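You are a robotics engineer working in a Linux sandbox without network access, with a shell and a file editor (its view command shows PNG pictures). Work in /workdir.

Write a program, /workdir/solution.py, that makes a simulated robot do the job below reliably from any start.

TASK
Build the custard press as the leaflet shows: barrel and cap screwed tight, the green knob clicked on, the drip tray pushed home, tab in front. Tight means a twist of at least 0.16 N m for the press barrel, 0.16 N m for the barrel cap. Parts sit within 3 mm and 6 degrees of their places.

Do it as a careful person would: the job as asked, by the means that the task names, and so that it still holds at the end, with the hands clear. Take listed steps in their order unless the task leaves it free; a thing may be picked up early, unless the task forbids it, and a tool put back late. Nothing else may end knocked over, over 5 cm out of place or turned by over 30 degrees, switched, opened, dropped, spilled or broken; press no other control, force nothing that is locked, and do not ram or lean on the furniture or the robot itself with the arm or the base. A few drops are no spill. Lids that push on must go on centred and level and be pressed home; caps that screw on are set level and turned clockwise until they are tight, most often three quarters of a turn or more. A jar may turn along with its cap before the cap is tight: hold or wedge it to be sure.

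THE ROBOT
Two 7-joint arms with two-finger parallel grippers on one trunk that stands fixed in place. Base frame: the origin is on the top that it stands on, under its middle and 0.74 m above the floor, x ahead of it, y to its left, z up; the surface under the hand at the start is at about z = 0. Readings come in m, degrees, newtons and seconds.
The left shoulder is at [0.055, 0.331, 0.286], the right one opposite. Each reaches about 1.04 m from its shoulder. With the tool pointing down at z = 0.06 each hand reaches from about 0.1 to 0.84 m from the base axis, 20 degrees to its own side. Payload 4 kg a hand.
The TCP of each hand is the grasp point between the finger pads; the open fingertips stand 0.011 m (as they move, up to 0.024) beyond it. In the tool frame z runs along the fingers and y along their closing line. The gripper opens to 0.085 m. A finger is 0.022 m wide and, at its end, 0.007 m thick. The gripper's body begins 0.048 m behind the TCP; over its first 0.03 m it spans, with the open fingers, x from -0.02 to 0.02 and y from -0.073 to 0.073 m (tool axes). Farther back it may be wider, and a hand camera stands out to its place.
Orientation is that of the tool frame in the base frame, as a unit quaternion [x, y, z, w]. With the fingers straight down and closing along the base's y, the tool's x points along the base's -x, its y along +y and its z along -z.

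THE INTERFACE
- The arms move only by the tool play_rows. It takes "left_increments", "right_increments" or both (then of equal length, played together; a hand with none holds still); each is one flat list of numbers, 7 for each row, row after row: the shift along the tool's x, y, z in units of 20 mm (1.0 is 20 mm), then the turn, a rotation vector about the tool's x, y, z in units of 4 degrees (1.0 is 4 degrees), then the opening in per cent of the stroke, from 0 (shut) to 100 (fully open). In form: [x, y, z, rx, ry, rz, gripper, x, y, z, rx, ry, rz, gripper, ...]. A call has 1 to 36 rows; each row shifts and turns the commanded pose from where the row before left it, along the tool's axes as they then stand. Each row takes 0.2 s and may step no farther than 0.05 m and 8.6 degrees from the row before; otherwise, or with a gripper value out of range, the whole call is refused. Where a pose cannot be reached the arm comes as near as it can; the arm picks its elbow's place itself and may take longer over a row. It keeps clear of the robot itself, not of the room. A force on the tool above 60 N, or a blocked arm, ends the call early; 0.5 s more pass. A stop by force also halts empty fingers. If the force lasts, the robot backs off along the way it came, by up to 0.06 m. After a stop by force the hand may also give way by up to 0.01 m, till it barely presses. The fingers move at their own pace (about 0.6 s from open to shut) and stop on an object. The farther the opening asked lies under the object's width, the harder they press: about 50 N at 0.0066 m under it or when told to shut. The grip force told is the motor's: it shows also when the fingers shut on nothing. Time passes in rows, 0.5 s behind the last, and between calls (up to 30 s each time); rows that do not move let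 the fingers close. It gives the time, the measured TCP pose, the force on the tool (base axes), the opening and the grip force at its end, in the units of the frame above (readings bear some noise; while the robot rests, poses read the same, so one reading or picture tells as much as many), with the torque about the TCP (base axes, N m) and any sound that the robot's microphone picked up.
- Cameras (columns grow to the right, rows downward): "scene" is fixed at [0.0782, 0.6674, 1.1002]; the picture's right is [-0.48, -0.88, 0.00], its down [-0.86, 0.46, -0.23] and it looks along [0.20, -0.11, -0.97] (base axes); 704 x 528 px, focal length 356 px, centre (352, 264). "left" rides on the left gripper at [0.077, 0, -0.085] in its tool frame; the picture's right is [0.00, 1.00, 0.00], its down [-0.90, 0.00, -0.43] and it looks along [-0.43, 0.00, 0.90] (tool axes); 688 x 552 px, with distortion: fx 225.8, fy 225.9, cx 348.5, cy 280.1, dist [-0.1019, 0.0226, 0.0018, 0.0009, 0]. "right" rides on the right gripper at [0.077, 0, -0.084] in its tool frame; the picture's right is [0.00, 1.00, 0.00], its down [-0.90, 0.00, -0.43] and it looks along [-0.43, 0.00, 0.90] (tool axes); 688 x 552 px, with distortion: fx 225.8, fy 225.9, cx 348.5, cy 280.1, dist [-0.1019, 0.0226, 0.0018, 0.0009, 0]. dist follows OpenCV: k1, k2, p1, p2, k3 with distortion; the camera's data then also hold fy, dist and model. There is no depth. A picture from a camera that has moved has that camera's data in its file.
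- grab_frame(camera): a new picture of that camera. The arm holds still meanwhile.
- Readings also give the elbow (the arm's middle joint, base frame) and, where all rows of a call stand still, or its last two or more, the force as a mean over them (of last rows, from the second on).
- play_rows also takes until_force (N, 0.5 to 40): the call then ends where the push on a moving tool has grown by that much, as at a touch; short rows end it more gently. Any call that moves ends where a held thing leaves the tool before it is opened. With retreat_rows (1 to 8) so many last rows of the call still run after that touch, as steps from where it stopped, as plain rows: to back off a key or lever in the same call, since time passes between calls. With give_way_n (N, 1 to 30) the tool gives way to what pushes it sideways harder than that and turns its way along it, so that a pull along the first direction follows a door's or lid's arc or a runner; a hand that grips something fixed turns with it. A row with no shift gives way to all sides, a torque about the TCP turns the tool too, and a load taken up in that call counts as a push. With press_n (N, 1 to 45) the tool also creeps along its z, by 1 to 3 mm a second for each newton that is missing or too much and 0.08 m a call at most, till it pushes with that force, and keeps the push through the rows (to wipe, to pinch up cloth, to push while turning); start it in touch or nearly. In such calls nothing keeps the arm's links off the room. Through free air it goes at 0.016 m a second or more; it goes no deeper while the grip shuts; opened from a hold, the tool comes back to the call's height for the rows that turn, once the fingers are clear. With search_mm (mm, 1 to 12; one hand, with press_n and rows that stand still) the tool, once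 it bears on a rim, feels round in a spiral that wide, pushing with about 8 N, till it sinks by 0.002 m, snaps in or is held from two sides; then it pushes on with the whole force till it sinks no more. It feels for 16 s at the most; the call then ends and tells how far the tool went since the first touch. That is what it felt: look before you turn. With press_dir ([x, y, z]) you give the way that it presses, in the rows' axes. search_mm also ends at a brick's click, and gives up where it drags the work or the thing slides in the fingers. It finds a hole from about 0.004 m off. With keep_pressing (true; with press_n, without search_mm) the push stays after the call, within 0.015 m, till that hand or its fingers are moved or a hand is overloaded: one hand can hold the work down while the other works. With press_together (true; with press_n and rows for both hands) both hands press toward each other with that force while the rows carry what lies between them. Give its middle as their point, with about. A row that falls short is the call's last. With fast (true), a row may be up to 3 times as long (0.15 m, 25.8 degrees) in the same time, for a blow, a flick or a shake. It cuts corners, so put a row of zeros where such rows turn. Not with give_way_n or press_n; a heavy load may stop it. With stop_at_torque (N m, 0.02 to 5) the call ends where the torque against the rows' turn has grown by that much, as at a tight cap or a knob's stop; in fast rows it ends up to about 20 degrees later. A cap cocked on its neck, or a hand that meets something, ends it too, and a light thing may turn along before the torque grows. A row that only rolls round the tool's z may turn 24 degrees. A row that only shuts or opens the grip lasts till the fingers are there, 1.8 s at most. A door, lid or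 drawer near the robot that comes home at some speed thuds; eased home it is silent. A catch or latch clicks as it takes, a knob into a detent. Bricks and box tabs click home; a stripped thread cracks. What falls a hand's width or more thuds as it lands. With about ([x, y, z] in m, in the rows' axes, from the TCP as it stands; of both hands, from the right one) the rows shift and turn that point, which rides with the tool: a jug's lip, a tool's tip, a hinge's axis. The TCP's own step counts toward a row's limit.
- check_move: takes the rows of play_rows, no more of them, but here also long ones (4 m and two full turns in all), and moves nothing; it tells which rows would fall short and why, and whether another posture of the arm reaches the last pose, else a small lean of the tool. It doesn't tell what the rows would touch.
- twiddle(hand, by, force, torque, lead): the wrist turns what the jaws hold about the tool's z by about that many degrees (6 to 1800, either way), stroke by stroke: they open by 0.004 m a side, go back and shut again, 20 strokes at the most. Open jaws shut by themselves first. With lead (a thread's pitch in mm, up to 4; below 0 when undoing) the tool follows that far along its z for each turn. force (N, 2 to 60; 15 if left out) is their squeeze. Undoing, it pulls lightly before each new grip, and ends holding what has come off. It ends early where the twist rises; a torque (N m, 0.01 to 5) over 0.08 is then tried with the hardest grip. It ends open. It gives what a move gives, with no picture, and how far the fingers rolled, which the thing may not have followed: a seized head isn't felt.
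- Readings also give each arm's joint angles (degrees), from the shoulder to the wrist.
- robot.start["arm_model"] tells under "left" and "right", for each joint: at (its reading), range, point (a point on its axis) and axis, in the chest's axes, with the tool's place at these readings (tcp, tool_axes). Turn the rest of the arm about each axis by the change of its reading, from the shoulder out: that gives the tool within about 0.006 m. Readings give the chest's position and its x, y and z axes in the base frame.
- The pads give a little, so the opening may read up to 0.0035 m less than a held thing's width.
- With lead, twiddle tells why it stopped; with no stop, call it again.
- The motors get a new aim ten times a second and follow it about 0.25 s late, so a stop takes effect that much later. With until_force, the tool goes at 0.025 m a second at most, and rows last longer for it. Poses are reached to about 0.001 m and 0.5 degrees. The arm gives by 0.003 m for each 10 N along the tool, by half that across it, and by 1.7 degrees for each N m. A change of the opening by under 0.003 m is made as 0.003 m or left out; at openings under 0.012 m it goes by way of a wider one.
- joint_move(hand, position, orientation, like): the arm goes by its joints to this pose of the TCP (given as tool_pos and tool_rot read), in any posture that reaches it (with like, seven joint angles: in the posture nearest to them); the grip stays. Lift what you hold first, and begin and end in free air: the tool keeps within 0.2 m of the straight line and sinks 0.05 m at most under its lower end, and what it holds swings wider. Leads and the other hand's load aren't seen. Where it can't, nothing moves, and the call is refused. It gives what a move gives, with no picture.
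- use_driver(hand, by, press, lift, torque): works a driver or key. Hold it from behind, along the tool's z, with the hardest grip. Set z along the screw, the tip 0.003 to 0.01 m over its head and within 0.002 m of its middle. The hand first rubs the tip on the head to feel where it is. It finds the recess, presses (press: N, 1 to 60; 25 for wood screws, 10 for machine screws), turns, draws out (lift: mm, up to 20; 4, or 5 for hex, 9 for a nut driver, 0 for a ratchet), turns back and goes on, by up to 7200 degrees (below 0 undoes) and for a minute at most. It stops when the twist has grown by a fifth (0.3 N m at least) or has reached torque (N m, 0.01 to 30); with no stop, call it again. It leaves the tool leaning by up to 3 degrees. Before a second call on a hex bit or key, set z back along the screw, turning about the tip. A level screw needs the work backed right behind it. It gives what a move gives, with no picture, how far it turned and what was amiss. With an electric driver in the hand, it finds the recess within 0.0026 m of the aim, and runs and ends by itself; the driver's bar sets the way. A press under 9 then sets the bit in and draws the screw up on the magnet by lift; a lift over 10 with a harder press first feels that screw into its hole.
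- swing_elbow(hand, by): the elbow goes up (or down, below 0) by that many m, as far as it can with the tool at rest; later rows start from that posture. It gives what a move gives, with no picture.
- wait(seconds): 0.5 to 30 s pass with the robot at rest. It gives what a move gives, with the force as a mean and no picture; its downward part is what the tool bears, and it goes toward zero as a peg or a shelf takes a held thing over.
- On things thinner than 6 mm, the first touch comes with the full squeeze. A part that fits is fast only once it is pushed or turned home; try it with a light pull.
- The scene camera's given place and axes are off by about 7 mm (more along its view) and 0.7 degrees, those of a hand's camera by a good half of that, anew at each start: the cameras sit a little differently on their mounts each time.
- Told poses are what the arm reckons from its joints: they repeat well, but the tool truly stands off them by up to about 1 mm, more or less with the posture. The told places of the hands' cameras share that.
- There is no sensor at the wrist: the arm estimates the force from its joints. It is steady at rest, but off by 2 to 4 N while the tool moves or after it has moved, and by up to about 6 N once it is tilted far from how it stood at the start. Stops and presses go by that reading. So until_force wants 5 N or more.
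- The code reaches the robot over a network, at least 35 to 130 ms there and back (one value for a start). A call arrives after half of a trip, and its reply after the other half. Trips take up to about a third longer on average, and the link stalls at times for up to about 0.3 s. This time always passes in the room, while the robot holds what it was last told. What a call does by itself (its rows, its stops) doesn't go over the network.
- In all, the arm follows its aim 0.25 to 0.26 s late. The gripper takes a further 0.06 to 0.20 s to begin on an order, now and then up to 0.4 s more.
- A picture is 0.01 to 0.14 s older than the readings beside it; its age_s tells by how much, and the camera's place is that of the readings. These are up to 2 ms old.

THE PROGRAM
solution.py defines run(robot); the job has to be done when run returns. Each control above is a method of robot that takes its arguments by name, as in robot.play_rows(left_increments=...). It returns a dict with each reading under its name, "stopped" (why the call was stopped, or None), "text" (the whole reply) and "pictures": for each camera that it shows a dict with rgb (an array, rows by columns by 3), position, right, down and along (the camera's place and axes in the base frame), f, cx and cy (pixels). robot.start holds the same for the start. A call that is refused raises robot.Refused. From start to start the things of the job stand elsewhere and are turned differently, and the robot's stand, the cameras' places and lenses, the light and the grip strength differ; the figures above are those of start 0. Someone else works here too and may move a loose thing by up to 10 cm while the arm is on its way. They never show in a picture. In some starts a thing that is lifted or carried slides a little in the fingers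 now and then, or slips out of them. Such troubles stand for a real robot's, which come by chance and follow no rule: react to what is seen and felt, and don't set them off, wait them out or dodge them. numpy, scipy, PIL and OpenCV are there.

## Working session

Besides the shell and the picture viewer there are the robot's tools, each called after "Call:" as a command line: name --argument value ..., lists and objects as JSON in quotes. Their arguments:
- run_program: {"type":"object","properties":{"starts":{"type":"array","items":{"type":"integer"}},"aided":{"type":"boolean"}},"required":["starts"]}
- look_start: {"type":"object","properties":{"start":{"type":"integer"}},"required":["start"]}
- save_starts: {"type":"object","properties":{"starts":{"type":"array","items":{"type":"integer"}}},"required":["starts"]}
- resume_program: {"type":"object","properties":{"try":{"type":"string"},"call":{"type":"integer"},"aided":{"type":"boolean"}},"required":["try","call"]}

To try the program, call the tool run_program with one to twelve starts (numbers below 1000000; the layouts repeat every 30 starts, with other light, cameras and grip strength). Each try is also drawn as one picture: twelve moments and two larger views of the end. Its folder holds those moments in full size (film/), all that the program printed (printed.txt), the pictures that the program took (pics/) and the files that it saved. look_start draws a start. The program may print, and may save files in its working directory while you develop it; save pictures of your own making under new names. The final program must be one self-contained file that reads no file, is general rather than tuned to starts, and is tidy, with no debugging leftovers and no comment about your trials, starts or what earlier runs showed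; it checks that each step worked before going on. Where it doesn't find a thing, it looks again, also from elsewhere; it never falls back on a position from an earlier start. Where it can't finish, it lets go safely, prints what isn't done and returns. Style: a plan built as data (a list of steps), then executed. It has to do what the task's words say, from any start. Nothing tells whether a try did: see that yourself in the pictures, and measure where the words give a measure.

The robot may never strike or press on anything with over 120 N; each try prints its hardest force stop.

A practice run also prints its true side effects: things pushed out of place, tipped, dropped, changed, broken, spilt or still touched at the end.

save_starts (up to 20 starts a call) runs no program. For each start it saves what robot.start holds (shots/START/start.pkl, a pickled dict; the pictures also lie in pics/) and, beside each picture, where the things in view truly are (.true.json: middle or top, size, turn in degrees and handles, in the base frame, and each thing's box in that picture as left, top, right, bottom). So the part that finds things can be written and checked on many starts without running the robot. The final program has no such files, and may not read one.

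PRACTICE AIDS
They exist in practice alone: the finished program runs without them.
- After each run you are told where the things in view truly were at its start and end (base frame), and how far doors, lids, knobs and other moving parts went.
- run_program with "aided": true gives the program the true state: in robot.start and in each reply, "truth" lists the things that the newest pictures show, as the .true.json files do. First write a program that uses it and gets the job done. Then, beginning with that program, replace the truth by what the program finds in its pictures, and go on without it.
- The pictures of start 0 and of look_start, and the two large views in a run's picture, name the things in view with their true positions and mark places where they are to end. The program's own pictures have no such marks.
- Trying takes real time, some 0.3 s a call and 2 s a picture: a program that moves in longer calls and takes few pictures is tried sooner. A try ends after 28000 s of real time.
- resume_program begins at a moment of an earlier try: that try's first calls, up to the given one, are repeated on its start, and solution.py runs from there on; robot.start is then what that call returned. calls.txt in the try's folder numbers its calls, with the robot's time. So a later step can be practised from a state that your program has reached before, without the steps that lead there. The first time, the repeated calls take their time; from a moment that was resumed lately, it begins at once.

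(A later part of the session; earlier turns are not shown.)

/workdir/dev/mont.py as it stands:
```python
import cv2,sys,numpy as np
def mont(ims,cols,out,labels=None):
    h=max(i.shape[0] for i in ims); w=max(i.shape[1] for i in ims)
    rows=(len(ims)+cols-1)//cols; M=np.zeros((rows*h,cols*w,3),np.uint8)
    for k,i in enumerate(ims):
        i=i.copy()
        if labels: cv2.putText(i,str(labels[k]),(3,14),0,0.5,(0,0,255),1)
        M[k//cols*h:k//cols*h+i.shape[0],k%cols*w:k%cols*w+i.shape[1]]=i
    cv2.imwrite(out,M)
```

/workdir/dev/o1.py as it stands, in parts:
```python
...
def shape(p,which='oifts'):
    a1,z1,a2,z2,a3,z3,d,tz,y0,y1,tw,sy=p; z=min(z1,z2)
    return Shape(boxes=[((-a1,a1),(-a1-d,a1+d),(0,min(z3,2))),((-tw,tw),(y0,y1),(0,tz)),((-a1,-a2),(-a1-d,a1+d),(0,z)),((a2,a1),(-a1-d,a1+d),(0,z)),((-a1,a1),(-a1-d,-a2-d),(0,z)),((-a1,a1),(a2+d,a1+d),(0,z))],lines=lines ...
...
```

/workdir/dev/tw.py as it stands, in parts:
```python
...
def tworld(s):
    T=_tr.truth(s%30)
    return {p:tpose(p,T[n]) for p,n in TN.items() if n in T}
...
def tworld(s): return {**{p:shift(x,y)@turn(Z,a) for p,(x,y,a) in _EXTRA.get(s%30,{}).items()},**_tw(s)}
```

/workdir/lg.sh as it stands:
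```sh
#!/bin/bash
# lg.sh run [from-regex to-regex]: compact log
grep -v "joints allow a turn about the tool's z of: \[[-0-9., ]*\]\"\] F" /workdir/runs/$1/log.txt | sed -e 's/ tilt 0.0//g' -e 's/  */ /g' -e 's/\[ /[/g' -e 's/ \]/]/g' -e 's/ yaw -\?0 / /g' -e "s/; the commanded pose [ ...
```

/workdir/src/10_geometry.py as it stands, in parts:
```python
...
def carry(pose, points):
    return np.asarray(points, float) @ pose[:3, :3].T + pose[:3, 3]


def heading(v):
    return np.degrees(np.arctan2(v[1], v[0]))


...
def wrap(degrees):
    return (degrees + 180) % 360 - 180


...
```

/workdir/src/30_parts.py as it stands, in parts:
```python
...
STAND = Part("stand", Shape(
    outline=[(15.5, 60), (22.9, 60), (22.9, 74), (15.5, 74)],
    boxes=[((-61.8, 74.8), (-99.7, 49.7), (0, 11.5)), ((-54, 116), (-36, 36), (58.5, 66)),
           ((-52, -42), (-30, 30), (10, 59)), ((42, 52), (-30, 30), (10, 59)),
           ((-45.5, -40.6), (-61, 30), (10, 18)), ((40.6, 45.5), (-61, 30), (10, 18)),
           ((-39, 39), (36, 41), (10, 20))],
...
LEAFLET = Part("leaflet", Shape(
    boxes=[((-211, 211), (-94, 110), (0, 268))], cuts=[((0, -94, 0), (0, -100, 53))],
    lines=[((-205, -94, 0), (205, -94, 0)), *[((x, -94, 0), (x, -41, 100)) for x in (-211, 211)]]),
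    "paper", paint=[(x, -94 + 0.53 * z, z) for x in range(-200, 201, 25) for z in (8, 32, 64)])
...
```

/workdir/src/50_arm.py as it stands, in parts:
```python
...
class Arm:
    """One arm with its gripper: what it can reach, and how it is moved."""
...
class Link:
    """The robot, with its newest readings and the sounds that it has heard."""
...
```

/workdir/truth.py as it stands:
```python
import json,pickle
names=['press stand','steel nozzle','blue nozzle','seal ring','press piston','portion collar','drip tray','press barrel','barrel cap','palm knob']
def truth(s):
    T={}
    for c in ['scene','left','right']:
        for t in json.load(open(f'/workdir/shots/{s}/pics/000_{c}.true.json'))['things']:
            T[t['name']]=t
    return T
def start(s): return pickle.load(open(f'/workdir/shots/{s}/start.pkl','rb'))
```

```bash
cd /workdir && cat dev/tw.py && cat > dev/p4.py <<'E'
exec(open('/workdir/dev/lib.py').read())
class R: start=_tr.start(3)
L=Arm(Link(R),'left')
class NoC:
    def depth(s,c,r): return np.zeros(c.shape[:-2])
# what stands in front of the stand, where is the stand
for s in range(30):
    W=tworld(s); S=W[STAND]; d=S[:3,3]-L.shoulder
    out=[]
    for p,T in W.items():
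        if p in (STAND,LEAFLET): continue
        pts=carry(inv(S)@T,p.shape.skin)*1000
        m=(np.abs(pts[:,0])<60)&(pts[:,1]<-99)&(pts[:,1]>-230)
        if m.any(): out.append('%s v%.0f u[%.0f,%.0f] z%.0f'%(p.name,pts[m,1].max(),pts[m,0].min(),pts[m,0].max(),pts[m,2].max()))
    f=-S[:3,1]
    print(s,'r %.0f bearing %.0f front-rel-to-out %.0f'%(norm(d[:2])*1000,heading(d),wrap(heading(f)-heading(d))),'|',' ; '.join(out))
E
python dev/p4.py
```

```text
import sys; sys.path.insert(0,'/workdir')
import truth as _tr
TN={STAND:'press stand',STEEL_NOZZLE:'steel nozzle',BLUE_NOZZLE:'blue nozzle',RING:'seal ring',PISTON:'press piston',COLLAR:'portion collar',TRAY:'drip tray',BARREL:'press barrel',CAP:'barrel cap',KNOB:'palm knob',HOLDER:'nozzle holder',LEAFLET:'custard press leaflet'}
def tpose(part,t):
    c=np.array(t['centre']); P=frame(c)@turn(Z,t['yaw'])
    if t['tilt']>20: P=P@turn(Y,t['tilt'])
    off={STAND:(0.027,-0.025,0.037),TRAY:(0,-0.0015,0.018),LEAFLET:(0,0,0.133)}.get(part,(0,0,t['size'][2]/2))
    return P@frame(-np.array(off))
def tworld(s):
    T=_tr.truth(s%30)
    return {p:tpose(p,T[n]) for p,n in TN.items() if n in T}
_EXTRA={0:{LEAFLET:(0.613,0.549,-90)},1:{LEAFLET:(0.579,0.413,-91)},14:{LEAFLET:(0.55,0.362,-94)},25:{LEAFLET:(0.633,0.6,-90)},28:{LEAFLET:(0.512,0.666,-91)},12:{LEAFLET:(0.574,0.598,-90)},21:{STEEL_NOZZLE:(0.063,0.451,0)}}
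_tw=tworld
def tworld(s): return {**{p:shift(x,y)@turn(Z,a) for p,(x,y,a) in _EXTRA.get(s%30,{}).items()},**_tw(s)}
0 r 429 bearing 32 front-rel-to-out 134 | drip tray v-176 u[-47,52] z36
1 r 230 bearing 47 front-rel-to-out -137 | drip tray v-132 u[-17,60] z36
2 r 301 bearing -24 front-rel-to-out 75 | seal ring v-222 u[8,41] z49 ; barrel cap v-137 u[-60,-41] z18 ; ring holder v-143 u[-2,59] z43
3 r 381 bearing 51 front-rel-to-out 129 | blue nozzle v-153 u[41,60] z36 ; ring holder v-133 u[-56,-49] z35
4 r 342 bearing 24 front-rel-to-out -26 | 
5 r 359 bearing -18 front-rel-to-out -112 | collar v-151 u[-38,-15] z20 ; barrel v-196 u[-50,9] z96
6 r 232 bearing -15 front-rel-to-out 65 | blue nozzle v-169 u[32,60] z36 ; seal ring v-198 u[-59,-21] z49 ; ring holder v-120 u[-59,-6] z46
7 r 308 bearing 3 front-rel-to-out 177 | collar v-197 u[1,25] z20 ; ring holder v-171 u[-48,-47] z35
8 r 322 bearing 38 front-rel-to-out 138 | ring holder v-216 u[-58,-38] z35
9 r 398 bearing -28 front-rel-to-out -33 | 
10 r 360 bearing -30 front-rel-to-out 84 | knob v-200 u[-29,13] z32
11 r 357 bearing -28 front-rel-to-out -54 | 
12 r 309 bearing 50 front-rel-to-out 40 | barrel cap v-145 u[-60,-49] z18
13 r 372 bearing -22 front-rel-to-out 163 | blue nozzle v-186 u[-36,11] z36
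14 r 226 bearing 28 front-rel-to-out 57 | blue nozzle v-194 u[-60,-58] z33 ; barrel cap v-167 u[-23,35] z18 ; ring holder v-136 u[51,60] z35
15 r 350 bearing -28 front-rel-to-out 70 | steel nozzle v-170 u[-60,-30] z36 ; barrel cap v-163 u[25,60] z18
16 r 326 bearing -22 front-rel-to-out 156 | steel nozzle v-161 u[11,58] z36
17 r 326 bearing -20 front-rel-to-out 143 | 
18 r 371 bearing -23 front-rel-to-out 144 | drip tray v-212 u[59,60] z14
19 r 360 bearing -37 front-rel-to-out 122 | barrel cap v-144 u[-35,23] z18
20 r 336 bearing 4 front-rel-to-out 16 | 
21 r 332 bearing -18 front-rel-to-out -64 | 
22 r 259 bearing -16 front-rel-to-out -118 | drip tray v-181 u[45,59] z36
23 r 461 bearing -26 front-rel-to-out 157 | blue nozzle v-147 u[-30,17] z36
24 r 343 bearing -21 front-rel-to-out 153 | 
25 r 403 bearing 28 front-rel-to-out -26 | 
26 r 318 bearing -16 front-rel-to-out -110 | collar v-206 u[9,32] z20
27 r 332 bearing -20 front-rel-to-out 156 | drip tray v-129 u[13,60] z36 ; ring holder v-217 u[-57,-44] z35
28 r 294 bearing 49 front-rel-to-out -48 | 
29 r 184 bearing -15 front-rel-to-out -25 | blue nozzle v-225 u[34,55] z33 ; collar v-141 u[-19,5] z20
```

```bash
cd /workdir && ./lg.sh 023_start16 'assemble drip' 'zzzz' | head -90
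```

```text
[30 p14 63s] assemble drip tray
[30 p14 63s] find drip tray
[34 p16 99s] sightings drip tray -> 0.62 [276.8 27.7 0.] yaw -126
[34 p16 99s] locate drip tray -> True [276.8 27.7 0.] yaw -126
[34 p16 99s] pick drip tray
[44 p19 112s] grasp drip tray -> cost 1.7 lean 15/15 w 32.0 held [48.4 -0.5 33.1]
[46 p20 114s] inspect -> q 0.81 took [0.2 -0.1 -0.] p0.0 at [188.4 71.7 28.7] tilt 0.2 ERR [1. -1. 0.1] tilt 0
[46 p20 114s] insert drip tray
[48 p21 118s] inspect -> q 0.69 0.52 took [-0.3 -0.1 0.1] p-0.1 at [-0. -110.8 49.9] tilt 0.1 ERR [0.5 -1.2 -0.] tilt 0
[50 p22 122s] inspect -> q 0.70 took [0.1 -0.3 0.] p-0.1 at [-0.2 -101.8 27.5] tilt 0.1 ERR [1. -1.1 0.3] tilt 0
[55 p22 129s] insert drip tray -> [0.1 -61.8 11.8] tilt 0.3
[57 p22 132s] !! assemble there is no room to push the tray
[57 p22 132s] recover 
[59 p22 135s] assemble drip tray
[59 p22 135s] find drip tray
[63 p24 140s] sightings drip tray -> 0.37 [320.7 257.5 13.] yaw -131 | 0.15 [326.8 164.6 13.] yaw 134
[63 p24 140s] locate drip tray -> True [319.9 254.5 10.5] yaw -137
[63 p24 140s] !! assemble there is no room to push the tray
[63 p24 140s] recover 
[65 p24 151s] assemble drip tray
[65 p24 151s] find drip tray
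[69 p26 154s] sightings drip tray -> 0.47 [321. 253.7 13.] yaw -136 | 0.22 [324.4 264. 35.] yaw 134
[69 p26 154s] locate drip tray -> True [319.8 254.6 10.5] yaw -136
[69 p26 154s] !! assemble there is no room to push the tray
[69 p26 154s] recover 
[71 p26 163s] assemble drip tray
[71 p26 163s] find drip tray
[75 p28 167s] sightings drip tray -> 0.41 [321.5 256.5 13.] yaw -133 | 0.22 [324.9 264.4 35.] yaw 134
[75 p28 167s] locate drip tray -> True [319.7 254.4 10.4] yaw -136
[75 p28 167s] !! assemble there is no room to push the tray
[75 p28 167s] recover 
[77 p28 176s] assemble drip tray
[77 p28 176s] find drip tray
[81 p30 180s] sightings drip tray -> 0.43 [322.9 255.3 13.] yaw 44 | 0.24 [324.3 265.2 35.] yaw -44
[81 p30 180s] locate drip tray -> True [319.9 254.6 10.4] yaw -136
[81 p30 180s] !! assemble there is no room to push the tray
[81 p30 180s] recover 
[83 p30 191s] assemble drip tray
[83 p30 191s] find drip tray
[87 p32 195s] sightings drip tray -> 0.35 [323.2 257.8 13.] yaw -47 | 0.23 [324.5 264. 35.] yaw 134
[87 p32 195s] locate drip tray -> True [319.9 254.4 10.2] yaw -136
[87 p32 195s] !! assemble there is no room to push the tray
[87 p32 195s] recover 
```

```bash
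cd /workdir && ./lg.sh 023_start21 'assemble drip' 'zzzz' | head -110
```

```text
[30 p14 66s] assemble drip tray
[30 p14 66s] find drip tray
[35 p16 107s] confirm barrel -> True q 0.45 moved [0. 0.]
[35 p16 107s] sightings drip tray -> 0.59 [249.4 142.9 0.] yaw -89
[35 p16 107s] locate drip tray -> True [249.4 142.9 0.] yaw -89
[35 p16 107s] pick drip tray
[37 p17 117s] confirm barrel -> True q 0.37 moved [0. 0.]
[40 p18 121s] confirm drip tray -> True q 0.45 moved [0.3 0.7]
[45 p19 125s] grasp drip tray -> cost 1.9 lean 15/15 w 32.0 held [49.3 -0.3 33.1]
[47 p20 128s] inspect -> q 0.80 took [-0. 0.3 -0.] p-0.0 at [-139. -67. 29.4] tilt 0.1 ERR [2.7 -0.8 -1.2] tilt 0
[47 p20 128s] insert drip tray
[48 p20 132s] . play_rows {} ['stopped in row 16: the held thing left the tool'] F [-0.2 -0.7 -0.6]
[48 p20 132s] !! insert stopped in row 16: the held thing left the tool
[48 p20 132s] !! assemble stopped in row 16: the held thing left the tool
[48 p20 132s] recover 
[50 p20 135s] assemble drip tray
[50 p20 135s] find drip tray
[54 p22 140s] sightings drip tray -> 0.44 [373.2 106.9 13.] yaw -6
[54 p22 140s] locate drip tray -> True [373.2 106.9 13.] yaw -6
[54 p22 140s] pick drip tray
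[59 p24 150s] confirm drip tray -> True q 0.48 moved [1.2 0.4]
[64 p25 154s] grasp drip tray -> cost 1.5 lean 0/0 w 0.0 held [-0.3 -42.8 45.8]
[66 p26 156s] inspect -> q 0.00 0.53 took [4.4 -0. 14.7] p8.8 at [-15.4 -123.1 28.7] tilt 8.8 ERR [7.2 10.7 -18.4] tilt 13
[66 p26 156s] insert drip tray
[68 p27 158s] !! inspect the drip tray is not as it was in the fingers
[68 p27 158s] !! insert the drip tray is not as it was in the fingers
[68 p27 158s] !! assemble the drip tray is not as it was in the fingers
[68 p27 158s] recover 
[70 p27 162s] assemble drip tray
[70 p27 162s] find drip tray
[74 p29 166s] sightings drip tray -> 0.41 [373.2 120.7 13.] yaw -2 | 0.15 [546.6 114.8 66.] yaw -6
[74 p29 166s] locate drip tray -> True [373.2 120.7 13.] yaw -2
[74 p29 166s] pick drip tray
[76 p30 173s] confirm drip tray -> True q 0.46 moved [-0.8 0.1]
[79 p31 177s] confirm drip tray -> True q 0.45 moved [2.3 1.6]
[84 p32 181s] grasp drip tray -> cost 1.5 lean 0/0 w 0.0 held [-0.2 -44.2 45.4]
[86 p33 183s] inspect -> q 0.07 0.61 took [2.5 0.1 17.4] p0.8 at [-16.4 -105.3 25.4] tilt 1.0 ERR [7. 0.8 -13.4] tilt 17
[86 p33 183s] insert drip tray
[88 p34 186s] !! inspect the drip tray is not as it was in the fingers
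[88 p34 186s] !! insert the drip tray is not as it was in the fingers
[88 p34 186s] !! assemble the drip tray is not as it was in the fingers
[88 p34 186s] recover 
[90 p34 189s] assemble drip tray
[90 p34 189s] find drip tray
[94 p36 194s] sightings drip tray -> 0.47 [370.6 130.1 13.] yaw 3 | 0.21 [539.3 206.7 66.] yaw -179
[94 p36 194s] locate drip tray -> True [370.6 130.1 13.] yaw 3
[94 p36 194s] pick drip tray
[96 p37 200s] confirm drip tray -> True q 0.48 moved [-0.9 -0.5]
[99 p38 204s] confirm drip tray -> False q 0.33 moved [0. 0.]
[99 p38 204s] !! grasp the drip tray is not between the fingers
[99 p38 204s] !! pick the drip tray is not between the fingers
[99 p38 204s] !! assemble the drip tray is not between the fingers
[99 p38 204s] recover 
[101 p38 208s] assemble drip tray
[101 p38 208s] find drip tray
[105 p40 214s] sightings drip tray -> 0.31 [371.6 127.1 13.] yaw 5 | 0.13 [465.9 235.1 66.] yaw 1
[105 p40 214s] locate drip tray -> False 
[105 p40 214s] survey 
[125 p50 247s] sightings drip tray -> 0.44 [370.2 130.2 13.] yaw 7 | 0.08 [361.3 236.1 66.] yaw 9
[129 p52 267s] confirm barrel -> True q 0.43 moved [0. 0.]
[129 p52 267s] sightings drip tray -> 0.36 [369.7 124.8 13.] yaw 95 | 0.05 [345. 234.8 13.] yaw 8
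[129 p52 267s] locate drip tray -> True [369.7 124.8 13.] yaw 95
[129 p52 267s] pick drip tray
[131 p53 276s] confirm drip tray -> True q 0.34 moved [-0.8 -0.]
[134 p54 280s] confirm drip tray -> False q 0.26 moved [0. 0.]
[134 p54 280s] !! grasp the drip tray is not between the fingers
[134 p54 280s] !! pick the drip tray is not between the fingers
[134 p54 280s] !! assemble the drip tray is not between the fingers
[134 p54 280s] recover 
[136 p54 284s] assemble drip tray
[136 p54 284s] find drip tray
[139 p55 290s] . play_rows {} ['left hand out of reach, approached as far as the arm can: row 11 (row 11: joint 1 at its end (1 is at the shoulder); short by 0.003 m and 4.0 degrees)'] F [0.3 0.7 -2.7]
[140 p55 290s] . play_rows {} ['left hand out of reach, approached as far as the arm can: row 1 (row 1: joint 1 at its end (1 is at the shoulder); short by 0.003 m and 3.0 degrees)'] F [0.6 0.3 -2.6]
[140 p55 290s] !! find the arm fell short
[140 p55 290s] !! assemble the arm fell short
[140 p55 290s] recover 
```

```bash
cd /workdir && ./lg.sh 023_start7 'assemble drip' 'zzzz' | grep -v '!! [ap][si]' | head -70
```

```text
[34 p16 103s] assemble drip tray
[34 p16 103s] find drip tray
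[38 p18 113s] confirm barrel -> True q 0.38 moved [0. 0.]
[38 p18 113s] sightings drip tray -> 0.58 [186.2 241.2 0.] yaw -91
[38 p18 113s] locate drip tray -> True [186.2 241.2 0.] yaw -91
[38 p18 113s] pick drip tray
[40 p19 122s] confirm drip tray -> True q 0.41 moved [-0.2 -0.6]
[43 p20 126s] confirm drip tray -> True q 0.40 moved [-0.1 -0.]
[48 p21 130s] grasp drip tray -> cost 5.0 lean 35/35 w 32.0 held [52. -0.8 15.2]
[50 p22 132s] inspect -> q 0.78 took [0. 0.1 0.4] p0.1 at [106.6 -182.6 29.] tilt 0.4 ERR [0.4 -0.4 1.] tilt 0
[50 p22 132s] set_down 
[52 p23 138s] inspect -> q 0.28 0.35 took [-0. 0.1 -0.1] p-0.1 at [295.2 22.1 62.1] tilt 0.2 ERR [-1.2 -0.6 -0.5] tilt 3
[57 p23 150s] find drip tray
[61 p25 156s] confirm barrel -> True q 0.35 moved [0. 0.]
[61 p25 156s] sightings drip tray -> 0.65 [389.7 52.1 0.] yaw 150
[61 p25 156s] locate drip tray -> True [389.7 52.1 0.] yaw 150
[61 p25 156s] pick drip tray
[63 p26 162s] confirm barrel -> True q 0.37 moved [0. 0.]
[66 p27 166s] confirm drip tray -> True q 0.46 moved [0.3 0.2]
[69 p28 169s] grasp drip tray -> cost 2.2 lean 25/25 w 32.0 held [51.2 -0. 23.8]
[71 p29 171s] inspect -> q 0.74 took [0.2 -0.3 0.2] p-0.0 at [295.8 20.7 30.] tilt 0.1 ERR [-1.6 0.4 0.7] tilt 0
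[71 p29 171s] insert drip tray
[73 p30 176s] inspect -> q 0.43 0.58 took [0.1 -0.6 0.] p0.0 at [0.2 -108.1 51.8] tilt 0.2 ERR [-0.8 -0.9 0.7] tilt 0
[75 p31 179s] inspect -> q 0.58 0.58 took [0.1 -0.3 -0.2] p0.0 at [0.9 -100.1 29.] tilt 0.1 ERR [-1. -1.2 0.4] tilt 0
[82 p31 189s] . play_rows {'until_force': 6} ["stopped in row 7: FORCE's line, as far along as the tool got"] F [-1.7 -0.8 -0.2]
[84 p31 191s] . play_rows {'until_force': 6} ["stopped in row 4: FORCE's line, as far along as the tool got"] F [-1.3 -2.9 0.8]
[86 p31 194s] . play_rows {'until_force': 6} ["stopped in row 4: FORCE's line, as far along as the tool got"] F [-1.1 -0.4 1.2]
[86 p31 194s] !! insert the drip tray does not go in
[86 p31 194s] recover 
[88 p31 197s] set_down 
[90 p32 202s] !! inspect the drip tray is not as it was in the fingers
[93 p32 211s] . play_rows {'until_force': 6} ["stopped in row 7: FORCE's line, as far along as the tool got"] F [-1.6 0.6 3.1]
[95 p32 214s] assemble drip tray
[95 p32 214s] find drip tray
[99 p34 220s] confirm barrel -> True q 0.32 moved [0. 0.]
[99 p34 220s] sightings drip tray -> 0.69 [387.2 56.3 0.] yaw 146
[99 p34 220s] locate drip tray -> True [387.2 56.3 0.] yaw 146
[99 p34 220s] pick drip tray
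[101 p35 226s] confirm drip tray -> True q 0.49 moved [0.2 0.]
[101 p35 226s] confirm barrel -> True q 0.35 moved [0. 0.]
[104 p36 230s] confirm drip tray -> True q 0.44 moved [-0.4 -0.6]
[109 p37 235s] grasp drip tray -> cost 2.2 lean 25/25 w 32.0 held [51.3 0.2 23.3]
[111 p38 237s] inspect -> q 0.75 took [-0. 0.1 -0.1] p-0.0 at [292.7 17.5 30.1] tilt 0.1 ERR [-0.3 0.9 0.1] tilt 0
[111 p38 237s] insert drip tray
[113 p39 242s] inspect -> q 0.25 0.43 took [0.1 0.1 0.2] p0.1 at [0. -111.4 49.8] tilt 0.1 ERR [-1. -0. -3.7] tilt 5
[115 p40 245s] inspect -> q 0.26 0.44 took [0. -0.1 -0.] p0.0 at [-0.9 -102.2 27.1] tilt 0.4 ERR [-1.9 0.2 -3.6] tilt 5
[122 p40 255s] . play_rows {'until_force': 6} ["stopped in row 6: FORCE's line, as far along as the tool got"] F [-0.3 0.1 0.1]
[124 p40 258s] insert drip tray -> [2.2 -62.6 13.6] tilt 0.7
[126 p40 261s] recover 
[128 p40 264s] assemble drip tray
[128 p40 264s] find drip tray
[132 p42 269s] confirm stand -> True q 0.61 moved [10.9 -0.4]
[132 p42 269s] confirm barrel -> True q 0.35 moved [0. 0.]
[132 p42 269s] sightings drip tray -> 0.43 [305.9 349.1 13.] yaw 93 | 0.17 [412.3 368.6 35.] yaw -98
[132 p42 269s] locate drip tray -> True [305.8 348.8 12.7] yaw -87
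[132 p42 269s] pick drip tray
[134 p43 279s] confirm drip tray -> True q 0.57 moved [-0.8 1.3]
[134 p43 279s] confirm barrel -> False q 0.33 moved [0. 0.]
[134 p43 279s] sightings barrel -> 0.19 [303.2 167.9 95.] tilt 180.0 yaw 180 | 0.14 [265.6 158.5 32.2] tilt 95.0 yaw 147
[134 p43 279s] locate barrel -> False 
[137 p44 285s] confirm drip tray -> True q 0.35 moved [-1.4 0.5]
[142 p45 290s] grasp drip tray -> cost 2.1 lean 15/15 w 32.0 held [48.6 0.6 31.9]
[144 p46 292s] inspect -> q 0.50 0.53 took [-0.1 0.4 -0.] p-0.1 at [-2.3 -76.6 42.5] tilt 0.6 ERR [-2.9 -1. 2.4] tilt 1
[144 p46 292s] insert drip tray
[146 p47 295s] !! inspect the drip tray is not as it was in the fingers
[146 p47 295s] !! insert the drip tray is not as it was in the fingers
[146 p47 295s] recover 
[148 p47 299s] set_down 
[150 p48 300s] inspect -> q 0.27 0.49 took [0. -0.5 -0.] p0.0 at [-4. -76.9 73.4] tilt 0.1 ERR [-2.8 -1.2 -11.] tilt 20
[155 p48 311s] assemble drip tray
```

```bash
cd /workdir && ./lg.sh 023_start14 'assemble drip' 'zzzz' | grep -v '!! [ap][si]' | head -70; cat dev/mv.py
```

```text
[34 p16 105s] assemble drip tray
[34 p16 105s] find drip tray
[38 p18 116s] sightings drip tray -> 0.57 [259.3 313.5 0.] yaw -111
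[38 p18 116s] locate drip tray -> True [259.3 313.5 0.] yaw -111
[38 p18 116s] pick drip tray
[40 p19 126s] confirm barrel -> True q 0.34 moved [0. 0.]
[43 p20 131s] confirm drip tray -> True q 0.39 moved [0.2 -0.2]
[48 p21 135s] grasp drip tray -> cost 3.8 lean 25/25 w 31.9 held [51.2 -0.1 23.9]
[50 p22 137s] inspect -> q 0.84 took [0. 0.5 0.3] p0.0 at [-9.4 121.9 30.] ERR [1.7 -0.3 -0.8] tilt 0
[50 p22 137s] set_down 
[52 p23 141s] inspect -> q 0.23 0.61 took [-0.3 -0.7 -0.4] p-0.0 at [-110.7 338.8 62.3] tilt 0.1 ERR [1.7 -1.3 -0.] tilt 0
[57 p23 153s] find drip tray
[61 p25 159s] sightings drip tray -> 0.65 [345.1 91.9 0.] yaw 149 | 0.03 [213.6 -52.7 0.] yaw -153
[61 p25 159s] locate drip tray -> True [345.1 91.9 0.] yaw 149
[61 p25 159s] pick drip tray
[63 p26 166s] confirm drip tray -> True q 0.57 moved [-1. 0.3]
[71 p28 174s] grasp drip tray -> cost 1.6 lean 0/0 w 31.9 held [42.3 0.4 44.9]
[73 p29 176s] inspect -> q 0.87 took [-0.1 -0. 0.2] p0.0 at [-111.1 336.3 29.9] tilt 0.1 ERR [0.5 -0.3 0.1] tilt 0
[73 p29 176s] insert drip tray
[75 p30 181s] inspect -> q 0.75 took [0.2 0. -0.3] p-0.0 at [-1.1 -110. 50.8] tilt 0.2 ERR [-0.5 -1.1 0.2] tilt 0
[77 p31 183s] inspect -> q 0.75 took [-0.2 -0.2 0.1] p-0.0 at [-1.8 -103.4 27.6] tilt 0.2 ERR [-0.7 -0.6 -0.6] tilt 0
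[83 p31 191s] . play_rows {'until_force': 6} ["stopped in row 3: FORCE's line, as far along as the tool got"] F [-0.4 1.7 -1.2]
[85 p31 194s] . play_rows {'until_force': 6} ["stopped in row 6: FORCE's line, as far along as the tool got"] F [-1. 0.9 0.2]
[87 p31 197s] insert drip tray -> [-2.7 -62.9 13.3] tilt 0.4
[93 p32 211s] . play_rows {'until_force': 6} ["stopped in row 6: FORCE's line, as far along as the tool got"] F [-0.1 0. -0.3]
[98 p34 221s] confirm stand -> True q 0.71 moved [0.7 -3.9]
[98 p34 221s] check drip tray q 0.03 [-0. -3.3 11.1] q 0.04 [-0. -1.2 11.] tilt 0.2 MB 220
[98 p34 221s] recover 
[100 p34 224s] assemble drip tray
[100 p34 224s] find drip tray
[104 p36 229s] sightings drip tray -> 0.51 [276.5 494.9 13.] yaw 4 | 0.20 [274. 499.5 35.] yaw -90
[104 p36 229s] locate drip tray -> True [275. 494.8 14.4] tilt 4.2 yaw 4
[104 p36 229s] recover 
[106 p36 262s] assemble drip tray
[106 p36 262s] find drip tray
[110 p38 266s] sightings drip tray -> 0.47 [276.2 495. 13.] yaw 4 | 0.17 [162. 373.6 0.] yaw -99
[110 p38 266s] locate drip tray -> True [276.2 495. 13.] yaw 4
[110 p38 266s] recover 
[112 p38 299s] assemble drip tray
[112 p38 299s] find drip tray
[116 p40 303s] sightings drip tray -> 0.46 [276.1 495.5 13.] yaw 5 | 0.16 [158.7 373.8 0.] yaw -97
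[116 p40 303s] locate drip tray -> True [276.1 495.5 13.] yaw 5
[116 p40 303s] recover 
[118 p40 336s] assemble drip tray
[118 p40 336s] find drip tray
[122 p42 340s] sightings drip tray -> 0.47 [276.3 495. 13.] yaw 4 | 0.20 [161.2 373. 0.] yaw -97
[122 p42 340s] locate drip tray -> True [276.3 495. 13.] yaw 4
[122 p42 340s] recover 
[124 p42 373s] assemble drip tray
[124 p42 373s] find drip tray
[128 p44 377s] sightings drip tray -> 0.48 [276.1 495.4 13.] yaw 4 | 0.16 [161.1 372.7 0.] yaw -97
[128 p44 377s] locate drip tray -> True [274.8 495.3 14.4] tilt 4.0 yaw 4
[128 p44 377s] recover 
# mv.py run:pic,pic ... [-s scale] [-r] [-l] [-z zoom]
exec(open('/workdir/dev/lib.py').read())
a=sys.argv[1:]; zoom=1; sc=1; crop=None; raw='-r' in a; lab='-l' in a; a=[x for x in a if x not in('-r','-l')]; cy=330
if '-y' in a: i=a.index('-y'); cy=int(a[i+1]); del a[i:i+2]
if '-z' in a: i=a.index('-z'); zoom=int(a[i+1]); crop=(344-344//zoom,cy-276//zoom,344+344//zoom,cy+276//zoom); del a[i:i+2]
if '-s' in a: i=a.index('-s'); sc=float(a[i+1]); del a[i:i+2]
ims,labs=[],[]
for x in a:
    run,p=x.split(':'); idx=[int(k)-1 for k in p.split(',')]
    for i,v in zip(idx,load(run,idx)):
        im=labimg(v) if lab else overlay(v,[] if raw else known(v),zoom,crop)
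        ims.append(cv2.resize(im,None,fx=sc,fy=sc,interpolation=cv2.INTER_AREA)); labs.append(f'{run[4:]} p{i+1}')
mont(ims,min(len(ims),4 if sc<0.8 and len(ims)>6 else 2 if len(ims)<5 else 3),'/workdir/v/a.png',labs)
```

```bash
cd /workdir && python dev/mv.py 023_start14:31,32 023_start7:31 023_start16:22 -z 3 -y 230
```

```text
(no output)
```

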